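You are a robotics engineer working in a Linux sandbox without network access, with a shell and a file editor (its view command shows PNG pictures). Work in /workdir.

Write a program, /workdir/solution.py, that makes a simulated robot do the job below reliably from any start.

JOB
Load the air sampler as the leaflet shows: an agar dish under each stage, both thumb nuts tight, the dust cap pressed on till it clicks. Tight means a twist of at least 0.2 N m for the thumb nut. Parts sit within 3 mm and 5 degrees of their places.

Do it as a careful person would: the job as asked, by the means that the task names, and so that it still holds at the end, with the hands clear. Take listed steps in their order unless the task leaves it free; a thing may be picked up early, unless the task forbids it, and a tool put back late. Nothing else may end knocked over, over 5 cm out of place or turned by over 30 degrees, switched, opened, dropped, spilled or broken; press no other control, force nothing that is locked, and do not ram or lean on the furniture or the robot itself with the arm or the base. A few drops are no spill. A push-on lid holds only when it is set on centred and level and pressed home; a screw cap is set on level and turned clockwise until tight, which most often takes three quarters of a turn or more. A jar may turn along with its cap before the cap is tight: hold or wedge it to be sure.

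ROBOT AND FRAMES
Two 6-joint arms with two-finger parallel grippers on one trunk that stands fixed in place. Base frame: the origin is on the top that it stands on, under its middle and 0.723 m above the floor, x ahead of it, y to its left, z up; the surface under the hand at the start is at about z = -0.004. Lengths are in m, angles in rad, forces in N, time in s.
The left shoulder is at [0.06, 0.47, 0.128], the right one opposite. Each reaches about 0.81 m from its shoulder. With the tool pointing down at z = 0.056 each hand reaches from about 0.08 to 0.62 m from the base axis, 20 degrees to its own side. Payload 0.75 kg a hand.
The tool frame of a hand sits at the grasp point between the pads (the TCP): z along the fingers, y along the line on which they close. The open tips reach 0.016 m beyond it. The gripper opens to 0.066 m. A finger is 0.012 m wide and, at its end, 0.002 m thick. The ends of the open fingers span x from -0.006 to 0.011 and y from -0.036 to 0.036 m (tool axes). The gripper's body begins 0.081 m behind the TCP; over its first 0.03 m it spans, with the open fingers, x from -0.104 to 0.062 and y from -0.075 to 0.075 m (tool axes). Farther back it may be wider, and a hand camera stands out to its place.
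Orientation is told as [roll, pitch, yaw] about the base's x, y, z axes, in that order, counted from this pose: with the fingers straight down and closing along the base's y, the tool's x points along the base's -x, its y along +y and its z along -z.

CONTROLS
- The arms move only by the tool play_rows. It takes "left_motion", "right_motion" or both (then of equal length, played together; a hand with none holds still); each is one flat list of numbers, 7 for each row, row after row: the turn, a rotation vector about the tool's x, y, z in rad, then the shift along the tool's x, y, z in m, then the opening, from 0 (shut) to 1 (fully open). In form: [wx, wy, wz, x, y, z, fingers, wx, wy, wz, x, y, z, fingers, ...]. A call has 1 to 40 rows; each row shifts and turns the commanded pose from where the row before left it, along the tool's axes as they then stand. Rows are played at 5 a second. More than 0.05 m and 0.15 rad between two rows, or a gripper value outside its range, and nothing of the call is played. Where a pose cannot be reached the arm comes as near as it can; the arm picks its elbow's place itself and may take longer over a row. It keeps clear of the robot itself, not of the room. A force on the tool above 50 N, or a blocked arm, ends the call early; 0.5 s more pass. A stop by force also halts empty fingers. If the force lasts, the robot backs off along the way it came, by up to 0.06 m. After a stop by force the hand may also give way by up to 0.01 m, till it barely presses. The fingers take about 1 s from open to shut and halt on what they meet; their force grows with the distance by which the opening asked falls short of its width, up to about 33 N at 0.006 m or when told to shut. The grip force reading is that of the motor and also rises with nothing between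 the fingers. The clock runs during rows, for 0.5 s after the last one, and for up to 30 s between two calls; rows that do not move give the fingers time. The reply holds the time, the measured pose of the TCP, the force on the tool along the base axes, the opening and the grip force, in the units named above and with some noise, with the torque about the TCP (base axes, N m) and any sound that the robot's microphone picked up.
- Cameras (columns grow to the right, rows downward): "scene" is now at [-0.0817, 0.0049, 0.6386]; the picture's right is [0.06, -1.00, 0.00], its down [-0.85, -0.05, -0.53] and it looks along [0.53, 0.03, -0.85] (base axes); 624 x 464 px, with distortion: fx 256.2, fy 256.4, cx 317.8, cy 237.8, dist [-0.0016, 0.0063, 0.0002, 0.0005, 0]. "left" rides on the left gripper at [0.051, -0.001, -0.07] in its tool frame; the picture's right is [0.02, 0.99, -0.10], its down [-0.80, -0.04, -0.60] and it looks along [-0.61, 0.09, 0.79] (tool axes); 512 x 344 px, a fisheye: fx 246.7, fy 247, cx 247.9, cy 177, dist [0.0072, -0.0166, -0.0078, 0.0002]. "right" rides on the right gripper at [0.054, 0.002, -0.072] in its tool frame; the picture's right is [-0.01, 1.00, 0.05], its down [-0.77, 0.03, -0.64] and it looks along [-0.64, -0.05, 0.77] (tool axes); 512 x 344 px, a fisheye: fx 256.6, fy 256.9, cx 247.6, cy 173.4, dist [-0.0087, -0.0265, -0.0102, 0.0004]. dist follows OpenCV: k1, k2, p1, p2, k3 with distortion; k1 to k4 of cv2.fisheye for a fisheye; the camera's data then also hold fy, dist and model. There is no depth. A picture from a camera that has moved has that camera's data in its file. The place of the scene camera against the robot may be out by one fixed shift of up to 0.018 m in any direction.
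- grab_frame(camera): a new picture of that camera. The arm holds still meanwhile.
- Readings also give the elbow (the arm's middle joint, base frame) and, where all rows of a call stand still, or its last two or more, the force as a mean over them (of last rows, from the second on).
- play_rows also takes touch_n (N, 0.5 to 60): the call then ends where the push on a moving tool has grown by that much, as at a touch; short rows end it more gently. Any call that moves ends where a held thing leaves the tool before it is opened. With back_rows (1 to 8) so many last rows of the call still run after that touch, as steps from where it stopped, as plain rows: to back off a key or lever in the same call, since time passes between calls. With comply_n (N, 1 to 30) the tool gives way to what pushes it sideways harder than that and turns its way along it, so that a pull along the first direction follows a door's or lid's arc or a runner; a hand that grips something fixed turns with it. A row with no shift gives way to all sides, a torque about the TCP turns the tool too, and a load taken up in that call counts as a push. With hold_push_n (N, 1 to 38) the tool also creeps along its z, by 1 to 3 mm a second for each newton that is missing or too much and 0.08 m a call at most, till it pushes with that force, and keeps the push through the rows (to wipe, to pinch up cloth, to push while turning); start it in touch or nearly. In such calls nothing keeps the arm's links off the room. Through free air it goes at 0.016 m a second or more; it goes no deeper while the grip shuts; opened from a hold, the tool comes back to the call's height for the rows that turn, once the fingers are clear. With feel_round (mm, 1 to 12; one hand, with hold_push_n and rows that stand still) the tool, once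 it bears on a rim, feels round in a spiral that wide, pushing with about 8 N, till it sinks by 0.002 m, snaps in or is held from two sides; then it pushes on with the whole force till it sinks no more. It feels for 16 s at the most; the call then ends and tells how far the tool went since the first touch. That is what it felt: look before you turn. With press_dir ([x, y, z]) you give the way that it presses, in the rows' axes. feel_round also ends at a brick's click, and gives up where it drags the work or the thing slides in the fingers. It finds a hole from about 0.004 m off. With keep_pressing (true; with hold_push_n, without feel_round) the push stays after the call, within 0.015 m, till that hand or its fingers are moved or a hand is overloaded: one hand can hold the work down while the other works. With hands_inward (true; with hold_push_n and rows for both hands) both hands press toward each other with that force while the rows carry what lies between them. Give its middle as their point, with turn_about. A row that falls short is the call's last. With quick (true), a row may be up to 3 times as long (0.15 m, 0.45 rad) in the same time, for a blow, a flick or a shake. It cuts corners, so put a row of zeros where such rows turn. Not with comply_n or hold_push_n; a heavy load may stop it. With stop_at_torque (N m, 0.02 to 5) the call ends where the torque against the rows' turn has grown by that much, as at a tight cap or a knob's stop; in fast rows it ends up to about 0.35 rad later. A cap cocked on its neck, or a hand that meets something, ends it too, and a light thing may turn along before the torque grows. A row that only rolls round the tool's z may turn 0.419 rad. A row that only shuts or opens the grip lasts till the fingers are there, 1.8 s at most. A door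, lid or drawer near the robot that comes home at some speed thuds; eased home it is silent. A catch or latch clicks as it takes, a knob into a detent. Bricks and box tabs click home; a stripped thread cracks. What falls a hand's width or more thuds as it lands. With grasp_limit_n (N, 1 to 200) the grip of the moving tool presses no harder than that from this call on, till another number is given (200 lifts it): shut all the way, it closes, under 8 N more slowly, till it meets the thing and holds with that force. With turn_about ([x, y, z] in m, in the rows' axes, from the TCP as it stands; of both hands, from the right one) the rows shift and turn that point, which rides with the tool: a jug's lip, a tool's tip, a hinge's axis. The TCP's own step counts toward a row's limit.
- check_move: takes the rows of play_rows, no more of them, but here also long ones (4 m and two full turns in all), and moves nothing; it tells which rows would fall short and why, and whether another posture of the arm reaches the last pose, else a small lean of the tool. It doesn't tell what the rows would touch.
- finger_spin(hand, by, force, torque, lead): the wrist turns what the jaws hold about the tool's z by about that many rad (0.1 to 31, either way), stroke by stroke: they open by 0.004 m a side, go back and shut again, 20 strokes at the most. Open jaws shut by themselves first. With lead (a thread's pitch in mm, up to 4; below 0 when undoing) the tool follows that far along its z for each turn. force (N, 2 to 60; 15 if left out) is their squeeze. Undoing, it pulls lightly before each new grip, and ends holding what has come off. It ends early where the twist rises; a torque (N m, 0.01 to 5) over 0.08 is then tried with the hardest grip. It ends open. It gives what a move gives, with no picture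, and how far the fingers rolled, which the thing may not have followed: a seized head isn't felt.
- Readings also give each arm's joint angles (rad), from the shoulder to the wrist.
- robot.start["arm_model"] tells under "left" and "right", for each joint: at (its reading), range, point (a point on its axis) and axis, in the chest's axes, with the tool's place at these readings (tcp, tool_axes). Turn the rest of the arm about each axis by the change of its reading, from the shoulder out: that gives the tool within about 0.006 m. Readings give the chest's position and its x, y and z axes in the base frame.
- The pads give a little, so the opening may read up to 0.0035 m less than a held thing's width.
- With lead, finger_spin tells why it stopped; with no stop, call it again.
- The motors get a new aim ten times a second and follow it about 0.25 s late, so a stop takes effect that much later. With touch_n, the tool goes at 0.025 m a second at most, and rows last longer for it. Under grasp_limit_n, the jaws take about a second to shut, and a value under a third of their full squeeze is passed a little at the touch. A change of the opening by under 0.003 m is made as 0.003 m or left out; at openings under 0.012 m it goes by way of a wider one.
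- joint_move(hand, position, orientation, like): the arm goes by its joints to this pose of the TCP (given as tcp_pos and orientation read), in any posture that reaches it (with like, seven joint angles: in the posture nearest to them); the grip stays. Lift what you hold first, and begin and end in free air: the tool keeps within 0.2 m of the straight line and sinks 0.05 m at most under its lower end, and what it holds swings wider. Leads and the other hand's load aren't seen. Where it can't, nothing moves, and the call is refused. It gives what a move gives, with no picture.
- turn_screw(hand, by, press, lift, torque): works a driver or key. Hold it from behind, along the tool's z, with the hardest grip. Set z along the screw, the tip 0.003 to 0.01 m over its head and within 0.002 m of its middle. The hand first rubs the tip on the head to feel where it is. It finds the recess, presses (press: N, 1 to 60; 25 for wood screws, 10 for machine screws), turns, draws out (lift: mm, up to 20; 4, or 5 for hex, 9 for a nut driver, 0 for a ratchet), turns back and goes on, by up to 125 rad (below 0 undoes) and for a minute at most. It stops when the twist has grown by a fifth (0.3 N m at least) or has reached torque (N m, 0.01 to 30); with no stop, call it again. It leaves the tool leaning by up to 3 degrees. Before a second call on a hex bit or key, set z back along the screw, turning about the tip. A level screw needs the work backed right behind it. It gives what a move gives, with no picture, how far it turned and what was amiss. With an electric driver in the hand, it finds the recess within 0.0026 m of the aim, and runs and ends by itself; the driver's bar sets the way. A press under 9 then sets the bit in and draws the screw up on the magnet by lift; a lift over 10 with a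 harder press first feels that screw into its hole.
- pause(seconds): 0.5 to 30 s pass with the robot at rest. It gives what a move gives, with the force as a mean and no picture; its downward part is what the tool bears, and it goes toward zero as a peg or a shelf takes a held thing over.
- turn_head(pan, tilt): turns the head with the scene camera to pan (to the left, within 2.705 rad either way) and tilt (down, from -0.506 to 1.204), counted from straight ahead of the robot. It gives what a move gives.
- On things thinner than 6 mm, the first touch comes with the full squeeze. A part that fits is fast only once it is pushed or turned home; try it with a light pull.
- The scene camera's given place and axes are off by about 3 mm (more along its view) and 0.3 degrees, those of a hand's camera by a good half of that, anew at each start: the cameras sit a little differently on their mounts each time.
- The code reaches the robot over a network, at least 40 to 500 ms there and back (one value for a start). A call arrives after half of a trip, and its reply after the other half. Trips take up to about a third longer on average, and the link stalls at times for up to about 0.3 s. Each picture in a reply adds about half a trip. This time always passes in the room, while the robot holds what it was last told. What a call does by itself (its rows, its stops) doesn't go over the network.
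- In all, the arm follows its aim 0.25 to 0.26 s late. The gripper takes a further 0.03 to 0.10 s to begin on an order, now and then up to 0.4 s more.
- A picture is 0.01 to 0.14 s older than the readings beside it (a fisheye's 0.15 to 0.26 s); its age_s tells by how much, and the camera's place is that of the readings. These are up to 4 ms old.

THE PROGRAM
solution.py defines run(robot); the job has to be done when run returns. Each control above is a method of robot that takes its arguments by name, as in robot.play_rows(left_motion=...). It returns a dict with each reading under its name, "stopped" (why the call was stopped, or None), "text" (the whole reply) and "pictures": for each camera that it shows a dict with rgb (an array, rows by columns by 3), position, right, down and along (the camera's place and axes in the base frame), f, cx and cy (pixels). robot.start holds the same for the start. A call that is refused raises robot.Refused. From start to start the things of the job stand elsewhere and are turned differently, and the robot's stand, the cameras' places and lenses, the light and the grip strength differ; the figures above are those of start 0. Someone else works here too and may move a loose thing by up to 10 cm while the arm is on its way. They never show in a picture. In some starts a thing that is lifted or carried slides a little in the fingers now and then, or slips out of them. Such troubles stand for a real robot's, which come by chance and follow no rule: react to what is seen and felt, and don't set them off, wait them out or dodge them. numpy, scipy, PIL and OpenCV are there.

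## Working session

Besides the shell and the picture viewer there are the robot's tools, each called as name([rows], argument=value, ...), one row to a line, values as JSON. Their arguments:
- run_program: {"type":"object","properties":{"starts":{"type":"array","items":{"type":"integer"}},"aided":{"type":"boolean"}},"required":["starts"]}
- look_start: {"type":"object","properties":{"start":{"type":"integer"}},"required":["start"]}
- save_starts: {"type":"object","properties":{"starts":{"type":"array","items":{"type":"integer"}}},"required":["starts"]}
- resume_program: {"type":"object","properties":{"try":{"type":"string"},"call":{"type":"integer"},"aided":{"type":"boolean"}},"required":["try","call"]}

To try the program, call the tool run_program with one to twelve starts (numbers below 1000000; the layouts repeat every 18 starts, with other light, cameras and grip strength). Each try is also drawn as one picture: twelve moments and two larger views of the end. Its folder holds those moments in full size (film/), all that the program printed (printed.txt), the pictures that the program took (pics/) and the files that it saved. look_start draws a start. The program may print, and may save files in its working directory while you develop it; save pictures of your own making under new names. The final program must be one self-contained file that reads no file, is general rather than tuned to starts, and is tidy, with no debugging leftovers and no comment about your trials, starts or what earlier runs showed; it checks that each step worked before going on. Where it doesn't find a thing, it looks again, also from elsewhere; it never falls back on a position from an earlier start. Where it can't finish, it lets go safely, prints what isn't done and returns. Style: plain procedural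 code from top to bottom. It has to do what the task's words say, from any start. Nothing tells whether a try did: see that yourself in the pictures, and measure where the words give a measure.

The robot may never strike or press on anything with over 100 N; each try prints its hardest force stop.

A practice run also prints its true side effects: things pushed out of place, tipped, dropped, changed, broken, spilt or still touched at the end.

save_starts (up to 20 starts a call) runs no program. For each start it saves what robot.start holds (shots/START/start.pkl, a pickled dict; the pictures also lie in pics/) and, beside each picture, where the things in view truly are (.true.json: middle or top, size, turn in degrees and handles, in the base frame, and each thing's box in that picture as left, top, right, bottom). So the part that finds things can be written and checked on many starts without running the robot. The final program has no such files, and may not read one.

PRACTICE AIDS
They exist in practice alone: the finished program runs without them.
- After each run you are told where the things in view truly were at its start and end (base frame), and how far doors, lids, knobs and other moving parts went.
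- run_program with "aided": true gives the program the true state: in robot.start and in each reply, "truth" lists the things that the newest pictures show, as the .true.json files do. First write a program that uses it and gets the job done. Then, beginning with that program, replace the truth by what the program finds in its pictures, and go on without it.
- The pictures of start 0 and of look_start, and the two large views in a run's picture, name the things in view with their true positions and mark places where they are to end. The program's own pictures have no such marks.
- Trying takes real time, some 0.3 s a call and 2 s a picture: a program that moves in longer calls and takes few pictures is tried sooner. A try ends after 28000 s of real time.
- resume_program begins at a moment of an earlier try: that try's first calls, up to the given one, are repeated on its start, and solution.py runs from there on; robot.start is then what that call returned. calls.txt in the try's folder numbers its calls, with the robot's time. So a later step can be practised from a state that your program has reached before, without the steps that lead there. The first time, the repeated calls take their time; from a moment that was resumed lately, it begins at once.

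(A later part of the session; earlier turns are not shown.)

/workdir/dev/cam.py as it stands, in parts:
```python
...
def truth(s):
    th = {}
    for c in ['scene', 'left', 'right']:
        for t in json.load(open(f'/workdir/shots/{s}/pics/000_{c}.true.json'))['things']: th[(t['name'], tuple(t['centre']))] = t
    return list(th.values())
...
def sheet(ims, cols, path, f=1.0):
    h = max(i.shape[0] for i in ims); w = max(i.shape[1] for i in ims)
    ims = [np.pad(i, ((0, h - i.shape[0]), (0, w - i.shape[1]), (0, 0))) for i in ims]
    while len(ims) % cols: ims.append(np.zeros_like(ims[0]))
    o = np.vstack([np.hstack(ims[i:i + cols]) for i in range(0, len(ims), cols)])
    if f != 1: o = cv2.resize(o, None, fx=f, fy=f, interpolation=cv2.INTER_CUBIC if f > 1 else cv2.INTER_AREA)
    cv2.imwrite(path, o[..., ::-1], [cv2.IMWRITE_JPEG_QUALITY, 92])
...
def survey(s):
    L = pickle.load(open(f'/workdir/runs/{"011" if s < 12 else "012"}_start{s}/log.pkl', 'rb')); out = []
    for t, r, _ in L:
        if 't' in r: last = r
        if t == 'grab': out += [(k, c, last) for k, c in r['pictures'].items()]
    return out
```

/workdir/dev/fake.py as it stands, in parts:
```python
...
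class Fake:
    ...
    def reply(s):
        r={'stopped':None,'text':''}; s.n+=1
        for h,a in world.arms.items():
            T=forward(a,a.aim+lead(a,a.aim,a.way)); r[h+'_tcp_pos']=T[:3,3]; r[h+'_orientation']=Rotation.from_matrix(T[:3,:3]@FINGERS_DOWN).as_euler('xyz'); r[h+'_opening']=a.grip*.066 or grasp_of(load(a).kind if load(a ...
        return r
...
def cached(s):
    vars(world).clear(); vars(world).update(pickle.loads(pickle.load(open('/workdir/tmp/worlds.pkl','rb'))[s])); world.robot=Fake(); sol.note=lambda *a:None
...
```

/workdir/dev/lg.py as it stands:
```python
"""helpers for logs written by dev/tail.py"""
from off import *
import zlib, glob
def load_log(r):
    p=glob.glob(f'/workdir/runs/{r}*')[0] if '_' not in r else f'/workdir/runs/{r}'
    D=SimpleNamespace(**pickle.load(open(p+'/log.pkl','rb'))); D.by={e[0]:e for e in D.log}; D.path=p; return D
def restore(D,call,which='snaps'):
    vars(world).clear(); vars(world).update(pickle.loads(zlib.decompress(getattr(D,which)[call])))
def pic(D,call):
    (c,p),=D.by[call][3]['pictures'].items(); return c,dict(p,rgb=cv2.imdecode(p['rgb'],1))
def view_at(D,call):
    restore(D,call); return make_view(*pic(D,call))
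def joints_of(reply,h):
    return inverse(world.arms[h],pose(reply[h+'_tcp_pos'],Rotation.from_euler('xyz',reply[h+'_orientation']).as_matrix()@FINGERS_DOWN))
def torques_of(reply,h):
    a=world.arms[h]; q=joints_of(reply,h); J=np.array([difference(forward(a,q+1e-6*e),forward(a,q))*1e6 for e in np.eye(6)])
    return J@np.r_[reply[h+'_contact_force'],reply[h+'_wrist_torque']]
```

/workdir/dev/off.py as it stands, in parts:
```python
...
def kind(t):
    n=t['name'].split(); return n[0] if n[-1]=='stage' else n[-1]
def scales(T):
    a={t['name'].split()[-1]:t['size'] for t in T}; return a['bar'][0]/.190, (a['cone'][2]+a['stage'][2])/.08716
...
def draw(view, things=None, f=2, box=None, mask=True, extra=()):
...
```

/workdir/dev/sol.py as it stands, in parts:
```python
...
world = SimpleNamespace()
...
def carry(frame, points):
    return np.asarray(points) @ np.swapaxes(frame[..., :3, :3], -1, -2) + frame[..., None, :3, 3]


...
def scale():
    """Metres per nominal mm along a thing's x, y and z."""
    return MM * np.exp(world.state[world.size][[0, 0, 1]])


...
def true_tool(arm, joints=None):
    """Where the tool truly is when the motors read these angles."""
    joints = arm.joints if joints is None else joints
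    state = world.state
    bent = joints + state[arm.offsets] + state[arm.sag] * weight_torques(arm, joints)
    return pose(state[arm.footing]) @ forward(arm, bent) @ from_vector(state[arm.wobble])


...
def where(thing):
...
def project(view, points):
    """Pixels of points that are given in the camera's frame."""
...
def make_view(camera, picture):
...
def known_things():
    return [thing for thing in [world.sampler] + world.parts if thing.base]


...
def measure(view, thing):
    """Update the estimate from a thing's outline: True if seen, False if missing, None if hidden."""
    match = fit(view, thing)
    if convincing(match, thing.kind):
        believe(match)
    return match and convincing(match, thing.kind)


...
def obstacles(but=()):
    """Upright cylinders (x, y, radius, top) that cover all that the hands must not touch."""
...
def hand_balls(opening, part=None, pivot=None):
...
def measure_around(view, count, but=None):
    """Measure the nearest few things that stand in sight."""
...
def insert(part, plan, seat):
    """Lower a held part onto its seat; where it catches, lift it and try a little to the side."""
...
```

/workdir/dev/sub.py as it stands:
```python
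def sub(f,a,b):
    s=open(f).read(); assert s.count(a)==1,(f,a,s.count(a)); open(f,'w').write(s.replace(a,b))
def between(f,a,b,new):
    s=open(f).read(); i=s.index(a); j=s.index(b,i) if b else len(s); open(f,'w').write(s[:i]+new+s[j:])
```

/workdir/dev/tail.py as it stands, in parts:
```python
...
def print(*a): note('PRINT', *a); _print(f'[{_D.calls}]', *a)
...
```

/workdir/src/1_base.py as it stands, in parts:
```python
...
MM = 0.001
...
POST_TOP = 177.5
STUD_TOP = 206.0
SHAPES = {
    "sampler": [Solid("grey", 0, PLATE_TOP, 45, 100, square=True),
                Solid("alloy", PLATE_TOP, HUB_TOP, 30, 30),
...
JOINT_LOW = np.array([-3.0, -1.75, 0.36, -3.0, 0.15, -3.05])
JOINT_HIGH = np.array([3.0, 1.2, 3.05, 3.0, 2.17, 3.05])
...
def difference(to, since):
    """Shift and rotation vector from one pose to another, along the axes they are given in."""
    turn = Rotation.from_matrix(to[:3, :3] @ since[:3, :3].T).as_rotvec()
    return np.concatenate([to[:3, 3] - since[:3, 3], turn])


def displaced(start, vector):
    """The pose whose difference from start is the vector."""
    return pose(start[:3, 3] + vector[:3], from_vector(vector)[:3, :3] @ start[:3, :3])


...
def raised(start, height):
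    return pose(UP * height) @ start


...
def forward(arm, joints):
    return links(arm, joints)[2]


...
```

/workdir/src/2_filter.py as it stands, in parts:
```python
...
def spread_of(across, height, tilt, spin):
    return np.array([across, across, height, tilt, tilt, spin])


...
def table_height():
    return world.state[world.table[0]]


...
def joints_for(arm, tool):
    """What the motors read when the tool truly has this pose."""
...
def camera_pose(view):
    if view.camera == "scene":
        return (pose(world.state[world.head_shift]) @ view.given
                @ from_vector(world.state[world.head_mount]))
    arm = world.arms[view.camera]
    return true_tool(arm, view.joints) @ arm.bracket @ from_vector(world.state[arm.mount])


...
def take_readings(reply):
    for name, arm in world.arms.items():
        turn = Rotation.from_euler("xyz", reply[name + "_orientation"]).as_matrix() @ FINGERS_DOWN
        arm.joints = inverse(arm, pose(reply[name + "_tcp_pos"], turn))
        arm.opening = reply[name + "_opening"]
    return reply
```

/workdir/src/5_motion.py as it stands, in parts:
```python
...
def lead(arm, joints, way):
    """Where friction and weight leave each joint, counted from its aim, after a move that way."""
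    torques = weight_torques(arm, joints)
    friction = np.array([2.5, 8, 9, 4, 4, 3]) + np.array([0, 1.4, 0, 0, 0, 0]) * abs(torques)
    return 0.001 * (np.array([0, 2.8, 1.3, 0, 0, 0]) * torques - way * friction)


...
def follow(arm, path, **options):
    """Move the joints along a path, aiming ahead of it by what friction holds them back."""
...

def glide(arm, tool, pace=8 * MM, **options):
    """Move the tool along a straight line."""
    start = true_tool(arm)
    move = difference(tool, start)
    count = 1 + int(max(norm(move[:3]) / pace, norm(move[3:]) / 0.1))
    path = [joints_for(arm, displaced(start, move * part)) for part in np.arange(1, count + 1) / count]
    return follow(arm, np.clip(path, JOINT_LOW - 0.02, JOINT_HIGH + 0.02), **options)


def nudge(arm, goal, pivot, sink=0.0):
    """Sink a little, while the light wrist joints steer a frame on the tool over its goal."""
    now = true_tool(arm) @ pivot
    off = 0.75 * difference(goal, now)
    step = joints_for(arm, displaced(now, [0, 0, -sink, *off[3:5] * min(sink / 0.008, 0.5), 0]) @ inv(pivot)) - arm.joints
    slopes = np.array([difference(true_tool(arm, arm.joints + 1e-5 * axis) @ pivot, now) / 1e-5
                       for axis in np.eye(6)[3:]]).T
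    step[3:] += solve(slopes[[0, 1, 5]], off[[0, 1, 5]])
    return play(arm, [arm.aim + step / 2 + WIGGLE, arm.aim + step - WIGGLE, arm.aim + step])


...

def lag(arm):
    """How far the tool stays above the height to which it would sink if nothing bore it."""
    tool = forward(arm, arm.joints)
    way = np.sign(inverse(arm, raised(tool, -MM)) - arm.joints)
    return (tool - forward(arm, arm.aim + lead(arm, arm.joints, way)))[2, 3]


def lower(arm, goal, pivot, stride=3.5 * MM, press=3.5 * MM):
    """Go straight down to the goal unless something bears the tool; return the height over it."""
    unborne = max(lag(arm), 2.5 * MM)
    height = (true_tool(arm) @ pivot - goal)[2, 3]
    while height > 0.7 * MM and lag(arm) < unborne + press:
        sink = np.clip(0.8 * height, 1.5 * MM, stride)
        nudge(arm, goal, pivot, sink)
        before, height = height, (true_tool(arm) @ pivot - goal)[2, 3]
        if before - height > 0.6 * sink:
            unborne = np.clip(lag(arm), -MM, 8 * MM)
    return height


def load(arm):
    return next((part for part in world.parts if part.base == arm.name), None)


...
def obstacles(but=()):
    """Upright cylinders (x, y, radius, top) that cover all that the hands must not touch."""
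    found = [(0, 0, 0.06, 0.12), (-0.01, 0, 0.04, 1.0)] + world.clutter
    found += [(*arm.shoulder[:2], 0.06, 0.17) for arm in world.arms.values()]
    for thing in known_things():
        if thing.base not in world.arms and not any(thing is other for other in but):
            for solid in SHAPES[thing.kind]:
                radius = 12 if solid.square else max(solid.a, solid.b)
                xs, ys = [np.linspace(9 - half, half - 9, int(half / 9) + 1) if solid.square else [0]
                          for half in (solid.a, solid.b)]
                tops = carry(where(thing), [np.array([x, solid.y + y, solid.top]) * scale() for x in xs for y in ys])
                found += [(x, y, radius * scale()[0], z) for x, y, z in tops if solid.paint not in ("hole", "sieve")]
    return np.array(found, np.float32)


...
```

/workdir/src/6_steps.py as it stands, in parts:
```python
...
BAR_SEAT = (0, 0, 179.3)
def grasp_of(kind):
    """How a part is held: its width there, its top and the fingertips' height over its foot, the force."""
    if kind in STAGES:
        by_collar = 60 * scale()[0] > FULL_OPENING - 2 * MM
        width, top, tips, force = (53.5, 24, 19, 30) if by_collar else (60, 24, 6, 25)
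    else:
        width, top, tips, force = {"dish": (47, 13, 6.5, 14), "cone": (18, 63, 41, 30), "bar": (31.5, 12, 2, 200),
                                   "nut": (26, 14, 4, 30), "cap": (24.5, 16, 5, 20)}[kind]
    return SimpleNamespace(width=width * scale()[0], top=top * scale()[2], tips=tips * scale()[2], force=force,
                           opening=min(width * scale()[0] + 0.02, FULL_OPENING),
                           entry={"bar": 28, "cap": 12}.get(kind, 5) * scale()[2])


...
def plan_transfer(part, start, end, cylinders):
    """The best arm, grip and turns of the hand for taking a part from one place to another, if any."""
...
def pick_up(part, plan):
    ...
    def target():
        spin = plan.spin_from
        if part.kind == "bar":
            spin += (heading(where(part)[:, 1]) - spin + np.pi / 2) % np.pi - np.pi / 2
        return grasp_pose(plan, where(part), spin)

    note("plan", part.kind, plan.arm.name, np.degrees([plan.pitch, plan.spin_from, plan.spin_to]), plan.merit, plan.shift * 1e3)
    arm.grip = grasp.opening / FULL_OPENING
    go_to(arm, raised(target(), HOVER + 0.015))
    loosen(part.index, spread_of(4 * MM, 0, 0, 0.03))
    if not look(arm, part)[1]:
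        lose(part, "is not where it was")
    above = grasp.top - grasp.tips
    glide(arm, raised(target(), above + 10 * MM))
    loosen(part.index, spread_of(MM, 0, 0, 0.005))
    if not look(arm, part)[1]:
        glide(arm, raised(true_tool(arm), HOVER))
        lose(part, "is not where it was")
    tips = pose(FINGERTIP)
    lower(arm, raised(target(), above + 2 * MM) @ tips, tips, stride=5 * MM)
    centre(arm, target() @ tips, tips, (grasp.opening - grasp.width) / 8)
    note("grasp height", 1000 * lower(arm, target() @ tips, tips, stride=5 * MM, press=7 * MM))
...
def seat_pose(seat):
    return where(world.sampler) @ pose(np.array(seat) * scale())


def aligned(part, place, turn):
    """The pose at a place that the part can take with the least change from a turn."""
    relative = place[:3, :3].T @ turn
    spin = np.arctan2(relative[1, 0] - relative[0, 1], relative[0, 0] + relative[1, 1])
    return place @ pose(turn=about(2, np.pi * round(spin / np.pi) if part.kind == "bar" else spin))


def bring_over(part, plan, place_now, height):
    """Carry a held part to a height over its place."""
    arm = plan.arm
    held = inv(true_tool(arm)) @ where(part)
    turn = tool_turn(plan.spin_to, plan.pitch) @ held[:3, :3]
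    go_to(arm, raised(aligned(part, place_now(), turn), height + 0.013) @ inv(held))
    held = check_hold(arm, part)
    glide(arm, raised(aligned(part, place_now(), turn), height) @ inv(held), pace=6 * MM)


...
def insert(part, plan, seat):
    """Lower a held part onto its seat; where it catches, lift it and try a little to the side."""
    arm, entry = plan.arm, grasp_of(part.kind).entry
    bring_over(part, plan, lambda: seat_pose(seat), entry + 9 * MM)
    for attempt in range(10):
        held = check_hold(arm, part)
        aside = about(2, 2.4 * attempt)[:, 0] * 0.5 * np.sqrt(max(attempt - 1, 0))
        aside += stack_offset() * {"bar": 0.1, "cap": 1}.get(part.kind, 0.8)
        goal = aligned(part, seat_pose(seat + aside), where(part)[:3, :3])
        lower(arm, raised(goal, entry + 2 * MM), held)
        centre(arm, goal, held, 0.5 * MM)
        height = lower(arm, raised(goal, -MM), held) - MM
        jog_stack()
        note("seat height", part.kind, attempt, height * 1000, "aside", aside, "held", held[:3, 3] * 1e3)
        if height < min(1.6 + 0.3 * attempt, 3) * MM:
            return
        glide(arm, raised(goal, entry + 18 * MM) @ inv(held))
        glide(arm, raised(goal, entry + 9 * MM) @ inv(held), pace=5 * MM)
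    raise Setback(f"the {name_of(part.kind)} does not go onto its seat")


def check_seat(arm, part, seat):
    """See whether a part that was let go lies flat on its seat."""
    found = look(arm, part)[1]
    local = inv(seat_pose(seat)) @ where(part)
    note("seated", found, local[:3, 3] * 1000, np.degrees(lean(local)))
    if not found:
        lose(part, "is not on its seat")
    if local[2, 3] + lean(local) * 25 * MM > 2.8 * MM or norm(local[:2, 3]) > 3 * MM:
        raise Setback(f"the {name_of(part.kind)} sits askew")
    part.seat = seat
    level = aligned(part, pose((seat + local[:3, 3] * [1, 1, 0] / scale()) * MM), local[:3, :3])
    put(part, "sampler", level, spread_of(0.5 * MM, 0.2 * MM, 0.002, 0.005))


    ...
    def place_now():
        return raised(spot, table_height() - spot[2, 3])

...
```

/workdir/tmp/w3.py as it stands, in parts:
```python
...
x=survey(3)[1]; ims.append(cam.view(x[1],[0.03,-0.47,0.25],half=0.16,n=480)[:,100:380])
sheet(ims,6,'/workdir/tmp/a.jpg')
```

```bash
cd /workdir && export OMP_NUM_THREADS=1 && cat > dev/nt.sh <<'E'
#!/bin/bash
# nt.sh 020_start0 from to
awk -F'[][ ]' -v a=$2 -v b=$3 '$2>=a && $2<=b' /workdir/runs/$1/notes.txt | grep -v "fit .* table" | sed 's/  */ /g; s/\[ /[/g' | cut -c1-150
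E
chmod +x dev/nt.sh; sed -i 1d dev/nt.sh; bash dev/nt.sh 020_start0 212 246; cat > dev/tr.py <<'E'
"""truth vs estimate near the hub: tr.py 020_start0 from to"""
from lg import *
D=load_log(sys.argv[1]); np.set_printoptions(precision=1)
for c in sorted(D.snaps):
    if not int(sys.argv[2])<=c<=int(sys.argv[3]): continue
    T=D.by[c][3].get('truth'); restore(D,c); hub=where(world.sampler)[:2,3]
    near=sorted([t for t in T if norm(np.array(t['centre'][:2])-hub)<0.03],key=lambda t:-t['centre'][2])[:3]; o=[]
    for t in near:
        f=np.array([*t['centre'][:2],t['foot_top_z'][0]]); p=min([p for p in world.parts if p.base and p.kind==kind(t)],key=lambda p:norm(where(p)[:3,3]-f))
        o.append(f"{kind(t)} {f*1e3} {t['tilt']}d est-true {(where(p)[:3,3]-f)*1e3}")
    print(c,(scale()[1:]*1e3/scales(truth(int(sys.argv[1].split('start')[1])%18))).round(3).tolist(),' | '.join(o))
E
python dev/tr.py 020_start0 30 260
```

```text
[212 t339] fit right purple sampler q 0.84 s 0.96 n 59 [-0.23 0.09 0.05] [-0.6 -0.38 -0.36]
[212 t339] fit right blue sampler q 0.93 s 0.70 n 215 [0.39 0.19 -0.16] [-0.42 0.8 0.93]
[212 t339] seated True [0.29 0.47 1.31] 1.13
[212 t339] STEP dish (0, 0, 68.5) cpu 15.74
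[212 t339] plan dish right [0. 60. 50.] -1.54 0.00
[214 t344] fit right purple sampler q 1.00 s 1.26 n 29 [-0.14 -0.3 -0.33] [-0.14 0.84 0.72]
[217 t348] nudge 5.00 [0.5 -0.6 4.6] [-0.2 0. 0.1] F [0.4, 0.4, 2.5] lag 1.11
[218 t349] nudge 3.70 [-0.3 -0.1 0.4] [0.2 -0.1 0.2] F [-0.2, 0.5, 2.4] lag 0.61
[219 t350] nudge 5.00 [-0.3 -0.6 3.4] [0.2 -0.1 -0.2] F [0.7, 0.7, 2.6] lag 0.52
[220 t352] nudge 2.70 [-0.2 -0.2 -1.7] [0.1 -0. 0. ] F [0.5, 4.0, 2.7] lag -1.82
[220 t352] grasp height -1.67
[224 t360] fit right dish right q 0.98 s 0.91 n 62 [-0.05 0.99 -0.54] [0.35 0.29 0.22]
[224 t360] fit right blue sampler q 0.89 s 1.64 n 118 [-0.3 -0.09 0.13] [-1.16 0.47 0.32]
[224 t360] fit right purple sampler q 0.83 s 1.19 n 57 [-0.07 0.04 -0.07] [-0.3 0.57 0.99]
[226 t362] fit right dish right q 1.00 s 0.31 n 62 [0. 0.03 -0.19] [0.14 0.14 0.11]
[226 t362] fit right blue sampler q 0.91 s 1.89 n 117 [-0.1 -0.06 0.17] [-1.35 0.29 0.21]
[226 t362] fit right purple sampler q 0.81 s 0.97 n 58 [-0.11 -0.13 -0.01] [-0.19 0.45 0.5 ]
[227 t364] nudge 3.50 [0.2 -0.2 6.9] [0.1 -0.1 0.2] F [7.3, 11.1, 0.1] lag -21.25
[228 t365] nudge 3.50 [0.4 0. 5.8] [0.2 -0.2 0.3] F [3.5, 4.8, -1.8] lag -18.94
[229 t366] nudge 3.50 [-0.3 0. 3.9] [0.1 -0.2 -0.1] F [5.7, 10.7, 1.3] lag -17.33
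[230 t367] nudge 3.10 [-0.4 -0.3 0.7] [0.3 -0.3 -0. ] F [6.2, 11.0, 0.4] lag -17.47
[231 t369] nudge 3.50 [-0.2 0.1 7.9] [0.4 -0.3 0.1] F [-0.7, -0.2, -2.6] lag -14.47
[232 t370] nudge 3.50 [0.4 0.9 7.7] [0.6 -0.4 -0.1] F [5.0, 7.1, 2.6] lag -11.16
[233 t371] nudge 3.50 [0.4 0.9 7.3] [0.6 -0.4 -0.1] F [4.0, 5.6, 1.8] lag -8.06
[234 t372] nudge 3.50 [0. 0.5 6.7] [0.5 -0.3 0.1] F [2.1, 4.7, 3.1] lag -5.17
[235 t373] nudge 3.50 [-0.2 0.4 5.8] [0.5 -0.3 0. ] F [2.1, 3.3, 3.8] lag -2.57
[236 t375] nudge 3.50 [-0.2 0.4 5.4] [0.5 -0.4 0.2] F [-1.7, -2.1, 3.6] lag 0.52
[237 t376] nudge 3.50 [0.4 1.1 5. ] [0.7 -0.5 -0. ] F [0.3, 0.0, 6.7] lag 3.62
[238 t377] nudge 3.50 [0.5 1. 5.1] [0.6 -0.6 0.1] F [0.4, 0.0, 7.7] lag 7.20
[238 t377] seat height dish 0 4.08 aside [0.39 0.36 0. ] held [2.25 0.01 19.23]
[241 t380] fit right dish right q 1.00 s 0.20 n 62 [0.01 0.02 -0.12] [0.11 0.07 0.05]
[241 t380] fit right blue sampler q 0.87 s 1.63 n 112 [0.21 0.13 0.27] [-1.09 -0.13 0.01]
[241 t380] fit right purple sampler q 0.98 s 1.68 n 59 [0.03 0.62 0.45] [-0.99 0.13 0.36]
[242 t381] nudge 3.50 [-0.5 -1.1 1.1] [-0.2 0.5 0.1] F [1.3, 3.5, 2.7] lag -2.60
[243 t382] nudge 1.50 [0.1 0.3 0.5] [0.1 0.2 -0. ] F [1.3, 2.4, 2.4] lag -1.68
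[244 t384] nudge 3.50 [0. 0.2 6.8] [0.1 0.2 0.1] F [-0.6, -1.2, 1.6] lag 0.42
[245 t385] nudge 3.50 [0.4 0.8 5.2] [0.2 0.1 -0.1] F [4.6, 8.2, 13.3] lag 2.32
[246 t386] nudge 3.50 [0.3 0.9 5.3] [0.3 -0.1 -0. ] F [4.1, 7.5, 14.9] lag 5.89
38 [0.998, 0.988] dish [334. -32.  50.] 1d est-true [0.3 0.9 1.7]
40 [0.998, 0.99] dish [333. -31.  38.] 0d est-true [ 1.5 -0.2 -0.1]
49 [0.999, 0.99] dish [332. -31.  37.] 0d est-true [2.4 0.1 0.6]
57 [0.998, 0.99] dish [333. -32.  36.] 0d est-true [ 1.4 -0.1  0. ]
70 [0.998, 0.991] dish [334. -32.  37.] 0d est-true [ 1.9 -0.1  1.4]
79 [0.998, 0.99] dish [332. -30.  37.] 0d est-true [2.2 0.4 0.7]
93 [0.998, 0.99] dish [333. -29.  24.] 0d est-true [ 2.  -0.7  2.6]
95 [0.999, 0.99] dish [333. -29.  24.] 0d est-true [ 1.9 -0.5 -0.2]
97 [0.997, 0.989] dish [333. -29.  24.] 0d est-true [ 2.6 -1.  -0.1]
108 [0.998, 0.99] purple [334. -30.  51.] 0d est-true [ 2.3 -1.2 -0.5] | dish [333. -29.  24.] 0d est-true [ 2.8 -1.  -0.4]
110 [0.998, 0.99] purple [333. -31.  36.] 1d est-true [2.8 0.2 0.8] | dish [333. -29.  24.] 0d est-true [ 3.  -0.9 -0.5]
122 [0.998, 0.99] purple [334. -29.  24.] 0d est-true [ 2.6 -0.6 -0.1] | dish [333. -29.  24.] 0d est-true [ 3.  -0.9 -0.5]
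125 [0.999, 0.99] purple [334. -29.  24.] 0d est-true [ 3.1 -0.6 -0.9] | dish [333. -29.  24.] 0d est-true [ 3.1 -0.9 -0.5]
127 [0.997, 0.986] purple [334. -29.  24.] 0d est-true [ 3.1 -1.4 -1.8] | dish [333. -29.  24.] 0d est-true [ 3.2 -1.7 -1.3]
137 [0.997, 0.984] dish [337. -27.  63.] 0d est-true [-0.1 -3.8  1.4] | purple [334. -29.  24.] 0d est-true [ 3.1 -1.2 -2.1] | dish [333. -29.  24.] 0d est-true [ 3.3 -1.6 -1.6]
139 [0.997, 0.983] dish [335. -30.  59.] 1d est-true [ 4.4 -2.  -1.1] | purple [334. -29.  24.] 0d est-true [ 4.9 -2.1 -2.3] | dish [333. -29.  24.] 0d est-true [ 4.8 -2.2 -1.8]
157 [0.997, 0.982] dish [335. -29.  58.] 1d est-true [ 4.5 -2.5 -0.7] | purple [334. -30.  24.] 0d est-true [ 5.1 -1.1 -2.4] | dish [333. -29.  24.] 0d est-true [ 4.9 -2.1 -1.8]
179 [0.997, 0.982] dish [333. -29.  42.] 0d est-true [ 5.9 -3.4 -0.4] | purple [334. -30.  24.] 0d est-true [ 5.1 -2.1 -2.4] | dish [333. -29.  24.] 0d est-true [ 4.9 -2.1 -1.8]
183 [0.998, 0.982] dish [333. -29.  42.] 0d est-true [ 5.3 -2.3 -2. ] | purple [334. -30.  24.] 0d est-true [ 4.9 -1.9 -2.3] | dish [333. -29.  24.] 0d est-true [ 5.  -2.1 -1.8]
185 [0.997, 0.981] dish [333. -29.  42.] 0d est-true [ 5.3 -2.4 -1.8] | purple [334. -30.  24.] 0d est-true [ 4.8 -1.9 -2.1] | dish [333. -29.  24.] 0d est-true [ 4.9 -2.1 -1.6]
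196 [0.997, 0.98] blue [334. -30.  68.] 0d est-true [ 4.2 -2.3 -2.2] | dish [333. -29.  42.] 0d est-true [ 5.2 -2.4 -2.2] | purple [334. -30.  24.] 0d est-true [ 4.7 -1.9 -2.4]
198 [0.997, 0.98] blue [332. -30.  52.] 1d est-true [ 5.1 -1.9 -0.6] | dish [333. -29.  42.] 0d est-true [ 5.3 -2.4 -2.1] | purple [334. -30.  24.] 0d est-true [ 4.8 -1.8 -2.4]
212 [0.997, 0.979] blue [334. -30.  41.] 0d est-true [ 5.2 -1.5 -0.5] | dish [333. -30.  42.] 0d est-true [ 5.3 -1.5 -2.2] | purple [334. -30.  24.] 0d est-true [ 4.8 -1.8 -2.4]
214 [0.998, 0.978] blue [334. -30.  41.] 0d est-true [ 5.  -1.2 -1.6] | dish [333. -30.  42.] 0d est-true [ 5.4 -1.5 -2.1] | purple [334. -30.  24.] 0d est-true [ 4.9 -2.  -2.4]
216 [0.997, 0.979] blue [334. -30.  41.] 0d est-true [ 5.1 -1.2 -1.5] | dish [333. -30.  42.] 0d est-true [ 5.4 -1.4 -2.1] | purple [334. -30.  24.] 0d est-true [ 5.  -2.  -2.3]
224 [0.997, 0.979] dish [333. -30.  86.] 1d est-true [ 4.9 -1.3 -2. ] | blue [334. -30.  41.] 0d est-true [ 5.1 -1.1 -1.5] | dish [333. -30.  42.] 0d est-true [ 5.5 -1.4 -2. ]
226 [0.998, 0.979] dish [335. -30.  77.] 0d est-true [ 5.2 -1.9 -1.1] | blue [334. -30.  41.] 0d est-true [ 5.3 -1.2 -1.6] | dish [333. -30.  42.] 0d est-true [ 5.5 -1.3 -2.1]
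241 [0.997, 0.978] dish [334. -29.  73.] 1d est-true [ 5.4 -1.9 -1.2] | blue [335. -29.  41.] 0d est-true [ 4.3 -2.2 -1.6] | dish [334. -29.  42.] 0d est-true [ 4.5 -2.4 -2.1]
250 [0.997, 0.978] dish [335. -30.  72.] 0d est-true [ 5.1 -2.  -0.3] | blue [335. -29.  41.] 0d est-true [ 4.4 -1.9 -1.7] | dish [334. -29.  42.] 0d est-true [ 4.6 -2.4 -2.2]
258 [0.998, 0.978] dish [335. -30.  73.] 0d est-true [ 5.1 -1.9 -1. ] | blue [335. -28.  41.] 0d est-true [ 5.  -2.6 -1.7] | dish [334. -29.  42.] 0d est-true [ 4.6 -2.4 -2.2]
```

```bash
cd /workdir && export OMP_NUM_THREADS=1 && cat > dev/calls.py <<'E'
from lg import *
D=load_log(sys.argv[1]); h=sys.argv[2]
for c in range(int(sys.argv[3]),int(sys.argv[4])+1):
    if c not in D.by: continue
    _,n,k,r,_=D.by[c]
    if 't' in r: print(c,r['t'],n,{a[:12]:b for a,b in k.items() if a not in('position','orientation','hand')},(np.array(r[h+'_tcp_pos'])*1e3).round(1).tolist(),np.degrees(r[h+'_orientation']).round(1).tolist(),'F',r[h+'_contact_force'],'T',r[h+'_wrist_torque'],'o',r[h+'_opening'],r[h+'_gripper_force'],r.get('heard',''),(r['stopped'] or '')[:70])
    else: print(c,n)
E
python dev/calls.py 020_start4 left 224 229; python dev/calls.py 020_start6 right 94 99; bash dev/nt.sh 020_start6 26 46; bash dev/nt.sh 020_start6 60 70; grep -h "seat height" runs/020_start*/notes.txt | grep " 0 " | sed 's/aside.*held//; s/.*seat height//; s/  */ /g' | sort | tr '\n' ';'
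```

```text
224 453.0 play_rows {'left_motion': 3} [138.5, -75.5, 25.4] [-2.7, -5.3, -74.5] F [-0.4, 4.8, 1.7] T [-0.12, -0.05, -0.01] o 0.0661 0.1  
225 454.5 play_rows {'left_motion': 3} [138.3, -76.0, 22.1] [-2.8, -5.2, -74.2] F [-0.2, -3.1, 2.6] T [0.01, 0.04, -0.02] o 0.0661 0.2  
226 455.9 play_rows {'left_motion': 3} [137.3, -74.5, 17.1] [-2.9, -4.8, -74.3] F [-0.3, 2.5, 2.0] T [-0.05, -0.05, -0.01] o 0.0661 0.1  
227 457.8 play_rows {'left_motion': 3, 'grasp_limit_': 25} [137.1, -74.4, 16.8] [-3.0, -4.7, -74.3] F [0.3, 0.3, 3.1] T [0.06, 0.11, -0.01] o 0.0535 22.2  
228 461.1 play_rows {'left_motion': 7} [136.7, -75.4, 63.2] [-3.1, -5.2, -75.0] F [0.9, -7.1, 1.1] T [0.12, -0.01, 0.03] o 0.007 0.1  stopped in row 7 (left hand): the held thing left the tool; the comman
229 462.1 joint_move {} [136.6, -74.6, 59.8] [-3.1, -4.8, -74.9] F [-0.3, -1.1, 2.7] T [0.0, 0.04, -0.02] o 0.0 1.1  
94 194.4 play_rows {'right_motion': 3} [373.9, -342.6, 37.3] [1.5, 0.8, 20.1] F [0.8, 0.5, 3.4] T [-0.1, 0.15, 0.0] o 0.0658 0.2  
95 195.8 play_rows {'right_motion': 3} [374.0, -342.7, 37.1] [1.5, 0.8, 19.9] F [1.1, 0.7, 5.8] T [-0.11, 0.16, -0.01] o 0.0658 0.2  
96 197.8 play_rows {'right_motion': 3, 'grasp_limit_': 30} [374.2, -342.7, 37.2] [1.4, 0.7, 19.7] F [-0.1, 1.3, 5.6] T [-0.18, 0.11, -0.04] o 0.0575 33.0  
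97 199.9 play_rows {'right_motion': 7} [374.8, -342.1, 77.4] [1.5, 0.5, 19.9] F [-0.4, 0.9, -5.2] T [0.1, -0.21, 0.02] o 0.0575 32.6  
98 203.9 play_rows {'right_motion': 32} [380.7, -288.9, 270.7] [1.8, -1.6, 27.5] F [2.4, 1.9, 1.8] T [-0.06, 0.08, -0.03] o 0.0 25.9 thud stopped in row 13 (right hand): the held thing left the tool; the comm
99 204.8 joint_move {} [380.7, -288.7, 270.0] [1.8, -1.5, 27.5] F [0.8, 0.6, 2.4] T [0.05, -0.01, -0.01] o 0.0 25.4  
[28 t66] nudge 4.90 [0.4 -0.9 1.8] [-0.1 -0.2 0. ] F [-0.1, -0.5, 2.3] lag -1.28
[29 t67] nudge 1.50 [-0.1 -0.1 0.4] [0.1 -0. 0. ] F [2.0, 0.8, 2.4] lag -1.39
[30 t68] nudge 5.00 [0.4 1.6 11.8] [0.5 -0. -0. ] F [0.8, 0.4, 4.6] lag 1.50
[31 t70] nudge 5.00 [1.1 2. 11. ] [0.7 -0.2 -0.7] F [-0.3, 1.0, 9.0] lag 6.21
[32 t71] nudge 5.00 [1.3 2.3 10.5] [0.5 -0.4 -0.7] F [-0.3, -0.2, 13.6] lag 11.40
[32 t71] grasp height 10.54
[37 t86] fit right bar right q 0.94 s 3.64 n 100 [-0.58 -2.84 2.94] [-4.47 0.03 -0.71]
[39 t90] nudge 3.50 [0.5 -2.1 12.9] [-0.2 -0.2 0.1] F [1.0, 1.1, 2.4] lag -2.25
[40 t91] nudge 3.50 [-0.3 -0.6 9.4] [0.2 0. 0.3] F [0.2, 0.2, 1.2] lag -2.29
[41 t92] nudge 3.50 [-0.1 0.4 6.7] [0.6 -0.1 0.1] F [0.3, -0.3, 1.5] lag -1.44
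[42 t94] nudge 3.50 [-0.2 -0.3 3.2] [0.1 0. -0.2] F [0.8, -0.4, 4.1] lag -1.28
[43 t95] nudge 2.60 [-0.3 0.3 3.2] [0.1 0. -0.6] F [0.4, -1.0, 11.4] lag 1.35
[44 t96] nudge 2.60 [-0.6 1.8 2.7] [0.7 0.1 -0.1] F [1.3, -1.5, 14.8] lag 3.49
[46 t102] STEP dish (0, 0, 30.5) cpu 7.91
[46 t102] plan dish left [35. 280. 350.] -2.17 0.00
[60 t139] fit left dish left q 1.00 s 0.65 n 64 [0.25 0.37 0.13] [-0.1 0.1 0.27]
[62 t141] fit left dish left q 1.00 s 0.25 n 63 [0.03 0.03 -0.05] [0.02 0.06 0.16]
[63 t143] nudge 3.50 [0.4 -0. 8.3] [-0.2 -0.5 -0.2] F [5.2, -21.1, 1.4] lag -28.83
[64 t144] nudge 3.50 [1.2 -0.7 9.6] [-0.6 -0.4 0. ] F [3.0, -15.2, 0.8] lag -23.90
[65 t146] nudge 3.50 [0.8 -0.8 10.3] [-0.7 -0.2 0.1] F [2.8, -13.9, 0.9] lag -19.11
[66 t147] nudge 3.50 [0.3 0.1 9.8] [-0.3 -0.1 -0.1] F [-3.8, 10.8, -3.3] lag 16.82
[67 t149] nudge 3.50 [0.1 -0.4 20. ] [-0.6 0. 0.2] F [-1.1, 2.4, 0.5] lag 22.03
[67 t149] seat height dish 0 19.03 aside [0. 0. 0.] held [7.95 0.27 24.15]
[70 t151] fit left dish left q 1.00 s 0.20 n 63 [0. 0.04 0.02] [-0.04 0.06 0.15]
 bar 0 -0.36 [ 2.44 0.02 18.86]; bar 0 -0.51 [ 2. 0.03 19.3 ]; blue 0 -0.33 [ 2.93 -0.17 39.6 ]; blue 0 0.19 [ 9.5 0.05 22.16]; blue 0 0.48 [ 3.62 0.01 22.6 ]; blue 0 0.83 [ 3.61 0.07 21.45]; cone 0 -0.11 [ 8.8 -0.07 60.96]; cone 0 -0.35 [ 9.19 0.01 58.45]; dish 0 -0.08 [ 4.19 -0.02 24.47]; dish 0 -0.17 [ 1.95 -0.13 22.43]; dish 0 -0.25 [ 3.05 0.03 22.54]; dish 0 -0.36 [ 2.73 -0.03 21.98]; dish 0 -0.43 [ 3.01 0.06 23.6 ]; dish 0 -0.87 [ 4.02 0.05 24.01]; dish 0 -1.08 [ 5.54 -0.11 25.08]; dish 0 0.00 [ 2.64 -0.05 21.2 ]; dish 0 0.15 [ 3.76 0.01 21.88]; dish 0 0.24 [ 2.51 -0.01 24.11]; dish 0 0.38 [ 3.24 0.02 22.98]; dish 0 0.56 [ 4.3 -0.04 23.52]; dish 0 0.85 [ 3.37 -0.01 21.55]; dish 0 1.51 [ 4.28 0.09 22.4 ]; dish 0 1.59 [ 3.96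 -0. 21.79]; dish 0 19.03 [ 7.95 0.27 24.15]; dish 0 2.23 [ 3.57 0.13 21.17]; dish 0 3.36 [ 3.91 -0.01 21.2 ]; dish 0 4.08 [ 2.25 0.01 19.23]; green 0 -0.07 [10.46 -0.12 22.98]; green 0 -0.98 [ 6.42 0.21 32.62]; orange 0 -0.30 [10.49 0.14 22.59]; orange 0 -0.66 [ 4.99 -0.09 35.26]; purple 0 -0.38 [ 3.26 -0.02 21.94]; purple 0 -0.38 [ 8.59 0.02 22.68]; purple 0 -0.52 [ 3.83 -0.12 35.73]; purple 0 0.80 [ 4.14 0. 20.93]; red 0 -0.46 [ 9.57 0.14 21.8 ]; red 0 -1.04 [10.64 -0.19 36.68]; yellow 0 -0.30 [-0.18 -0.11 35.63]; yellow 0 -0.35 [ 8.51 0.18 21.76];
```

```bash
cd /workdir && export OMP_NUM_THREADS=1 && cat > dev/show.py <<'E'
"""show.py 020_start6 call call ... -> tmp/a.jpg with the estimate before each picture"""
from lg import *
D=load_log(sys.argv[1]); ims=[]
for c in map(int,sys.argv[2:]):
    c=min(D.snaps,key=lambda k:abs(k-c)); v=view_at(D,c); im=draw(v,f=1.3 if v.camera!='scene' else 1.06,mask=False); cv2.putText(im,str(c),(5,25),0,0.8,(255,255,0),2); ims.append(im)
sheet(ims,min(2,len(ims)),'/workdir/tmp/a.jpg')
E
python dev/show.py 020_start6 25 27 37 6; grep plan runs/020_start6/notes.txt | head -1; python - <<'E'
import sys; sys.path.insert(0,'dev')
from lg import *
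D=load_log('020_start6'); v=view_at(D,27); bar=[p for p in world.parts if p.kind=='bar'][0]; measure_around(v,4,but=bar); measure(v,bar); a=world.arms['right']; q=joints_of(D.by[30][3],'right'); T=true_tool(a,q)
C=obstacles(but=[bar]); B=hand_balls(D.by[30][3]['right_opening']); P=carry(T,B[:,:3])
g=np.maximum(np.hypot(P[:,:1]-C[:,0],P[:,1:2]-C[:,1])-C[:,2],P[:,2:]-C[:,3])-B[:,3:]
for i in np.argsort(g.min(1))[:6]: print(B[i]*1e3,C[g[i].argmin()]*1e3,g[i].min()*1e3)
print((inv(T)@where(bar))[:3,3]*1e3,scale()*1e3)
E
```

```text
[23 t52] plan bar right [ 28.    74.49 180.  ] -4.41 50.00
[ 15.5   42.55 -36.    13.  ] [ 331.05 -114.83   33.39   32.79] 9.852061465317547
[ 8.   30.55  7.    4.  ] [ 371.96 -110.71   13.35   11.26] 10.009788680587457
[10.   32.55 -3.    6.  ] [ 371.96 -110.71   13.35   11.26] 11.979791052349315
[-1.   30.55  7.    4.  ] [ 371.96 -110.71   13.35   11.26] 12.222272291051013
[ 7.   28.55 15.    2.  ] [ 371.96 -110.71   13.35   11.26] 14.97610279360605
[ -8.5   42.55 -36.    13.  ] [ 331.05 -114.83   29.83   38.23] 15.855639948447378
[56.74 -0.02  6.28] [1.11 1.11 1.13]
```

View /workdir/tmp/a.jpg

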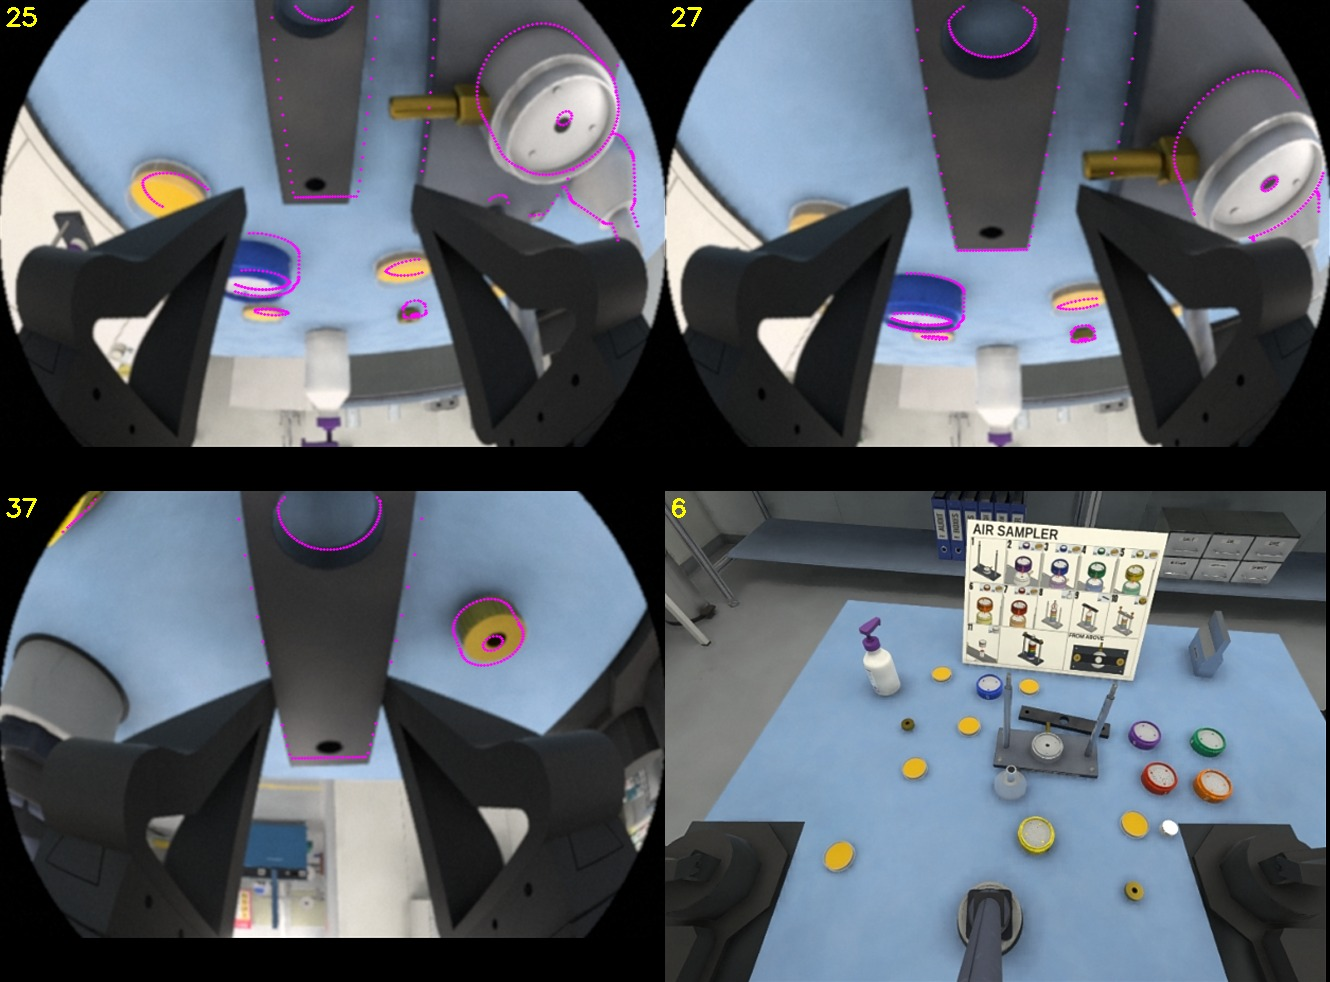

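```bash
cd /workdir && export OMP_NUM_THREADS=1 && python - <<'E'
import sys; sys.path.insert(0,'dev')
from sub import *
M='src/5_motion.py'; S='src/6_steps.py'
between(M,'def lag(','def load(','''def lag(arm):
    """How far the tool stays above the height to which it would sink if nothing bore it."""
    sunk = arm.aim + lead(arm, arm.joints, np.array([0, 1, 1, 0, 0, 0]))
    return (forward(arm, arm.joints) - forward(arm, sunk))[2, 3]


def lower(arm, goal, pivot, stride=3.5 * MM, press=3.5 * MM):
    """Go straight down to the goal unless something bears the tool; return the height over it."""
    unborne = max(lag(arm), 2.5 * MM)
    height = (true_tool(arm) @ pivot - goal)[2, 3]
    while height > MM and lag(arm) < unborne + press and arm.force[2] < 20:
        sink = np.clip(0.6 * height, 1.3 * MM, stride)
        nudge(arm, goal, pivot, sink)
        before, height = height, (true_tool(arm) @ pivot - goal)[2, 3]
        if before - height > 0.6 * sink:
            unborne = np.clip(lag(arm), 0, 8 * MM)
    return height


''')
between(M,'def glide(','def nudge(','''def glide(arm, *tools, pace=7 * MM, **options):
    """Move the tool along straight lines through these poses."""
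    path = []
    for start, tool in zip([true_tool(arm), *tools], tools):
        move = difference(tool, start)
        count = 1 + int(max(norm(move[:3]) / pace, norm(move[3:]) / 0.1))
        path += [joints_for(arm, displaced(start, move * part)) for part in np.arange(1, count + 1) / count]
    return follow(arm, np.clip(path, JOINT_LOW - 0.02, JOINT_HIGH + 0.02), **options)


def come_down(arm, tool):
    """Reach a pose from straight above, so that the joints are set to go on downward."""
    return glide(arm, raised(tool, 7 * MM), tool, pace=6 * MM)


''')
sub(M,'''    for thing in known_things():
        if thing.base not in world.arms and not''','''    found += [(x, y, 0.008, z) for x, y, z in carry(where(world.sampler), HOSE_BARB * scale())]
    for thing in known_things():
        if thing.base not in world.arms and not''')
sub('src/1_base.py','STUD_TOP = 206.0\n','STUD_TOP = 206.0\nHOSE_BARB = np.array([[36, 0, 28], [46, 0, 26], [56, 0, 26]])\n')
sub('src/2_filter.py','''        arm.opening = reply[name + "_opening"]
''','''        arm.opening, arm.force = reply[name + "_opening"], reply[name + "_contact_force"]
''')
sub(S,'"dish": (47, 13, 6.5, 14)','"dish": (47, 13, 8, 14)')
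sub(S,'    glide(arm, raised(target(), above + 10 * MM))','    come_down(arm, raised(target(), above + 10 * MM))')
sub(S,'    glide(arm, raised(aligned(part, place_now(), turn), height) @ inv(held), pace=6 * MM)','    come_down(arm, raised(aligned(part, place_now(), turn), height) @ inv(held))')
sub(S,'''        glide(arm, raised(goal, entry + 18 * MM) @ inv(held))
        glide(arm, raised(goal, entry + 9 * MM) @ inv(held), pace=5 * MM)
''','''        come_down(arm, raised(goal, entry + 9 * MM) @ inv(held))
''')
sub(S,'min(1.6 + 0.3 * attempt, 3) * MM','min(2.2 + 0.6 * attempt, 4.5) * MM')
sub(S,'spread_of(0.5 * MM, 0.2 * MM, 0.002, 0.005)','spread_of(0.5 * MM, 0.6 * MM, 0.002, 0.005)')
sub('dev/fake.py',"r[h+'_tcp_pos']=T[:3,3];","r[h+'_tcp_pos']=T[:3,3]; r[h+'_contact_force']=[0,0,0];")
E
python dev/build.py; cat > tmp/w4.py <<'E'
import sys; sys.path.insert(0,'/workdir/dev')
from fake import *
ims=[]
for s in (3,8,10):
    cached(s); v=make_view('scene',survey(s)[2][1]); im=cv2.resize(v.lens['rgb'],None,fx=2,fy=2,interpolation=cv2.INTER_CUBIC)
    for x,y,r,t in world.clutter[135:]:
        a,b=(2*project(v,carry(inv(camera_pose(v)),[[x,y,table_height()],[x,y,t]]))).round().astype(int); cv2.circle(im,tuple(a),2,(255,0,255),-1); cv2.circle(im,tuple(b),1,(0,255,0),-1)
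    ims.append(im[130:830]); print(s,len(world.clutter)-135)
    for p in world.parts:
        if p.kind in('nut','cap'): continue
        C=obstacles(but=[p]); seat=seat_pose(BAR_SEAT if p.kind=='bar' else (0,0,100))
        if not plan_transfer(p,where(p),seat,C): print('  no plan',p.kind,where(p)[:2,3])
sheet(ims,2,'tmp/a.jpg',0.75)
E
python tmp/w4.py
```

```text
3 91
8 89
  no plan dish [0.59 0.16]
10 0
  no plan bar [0.46 0.08]
```

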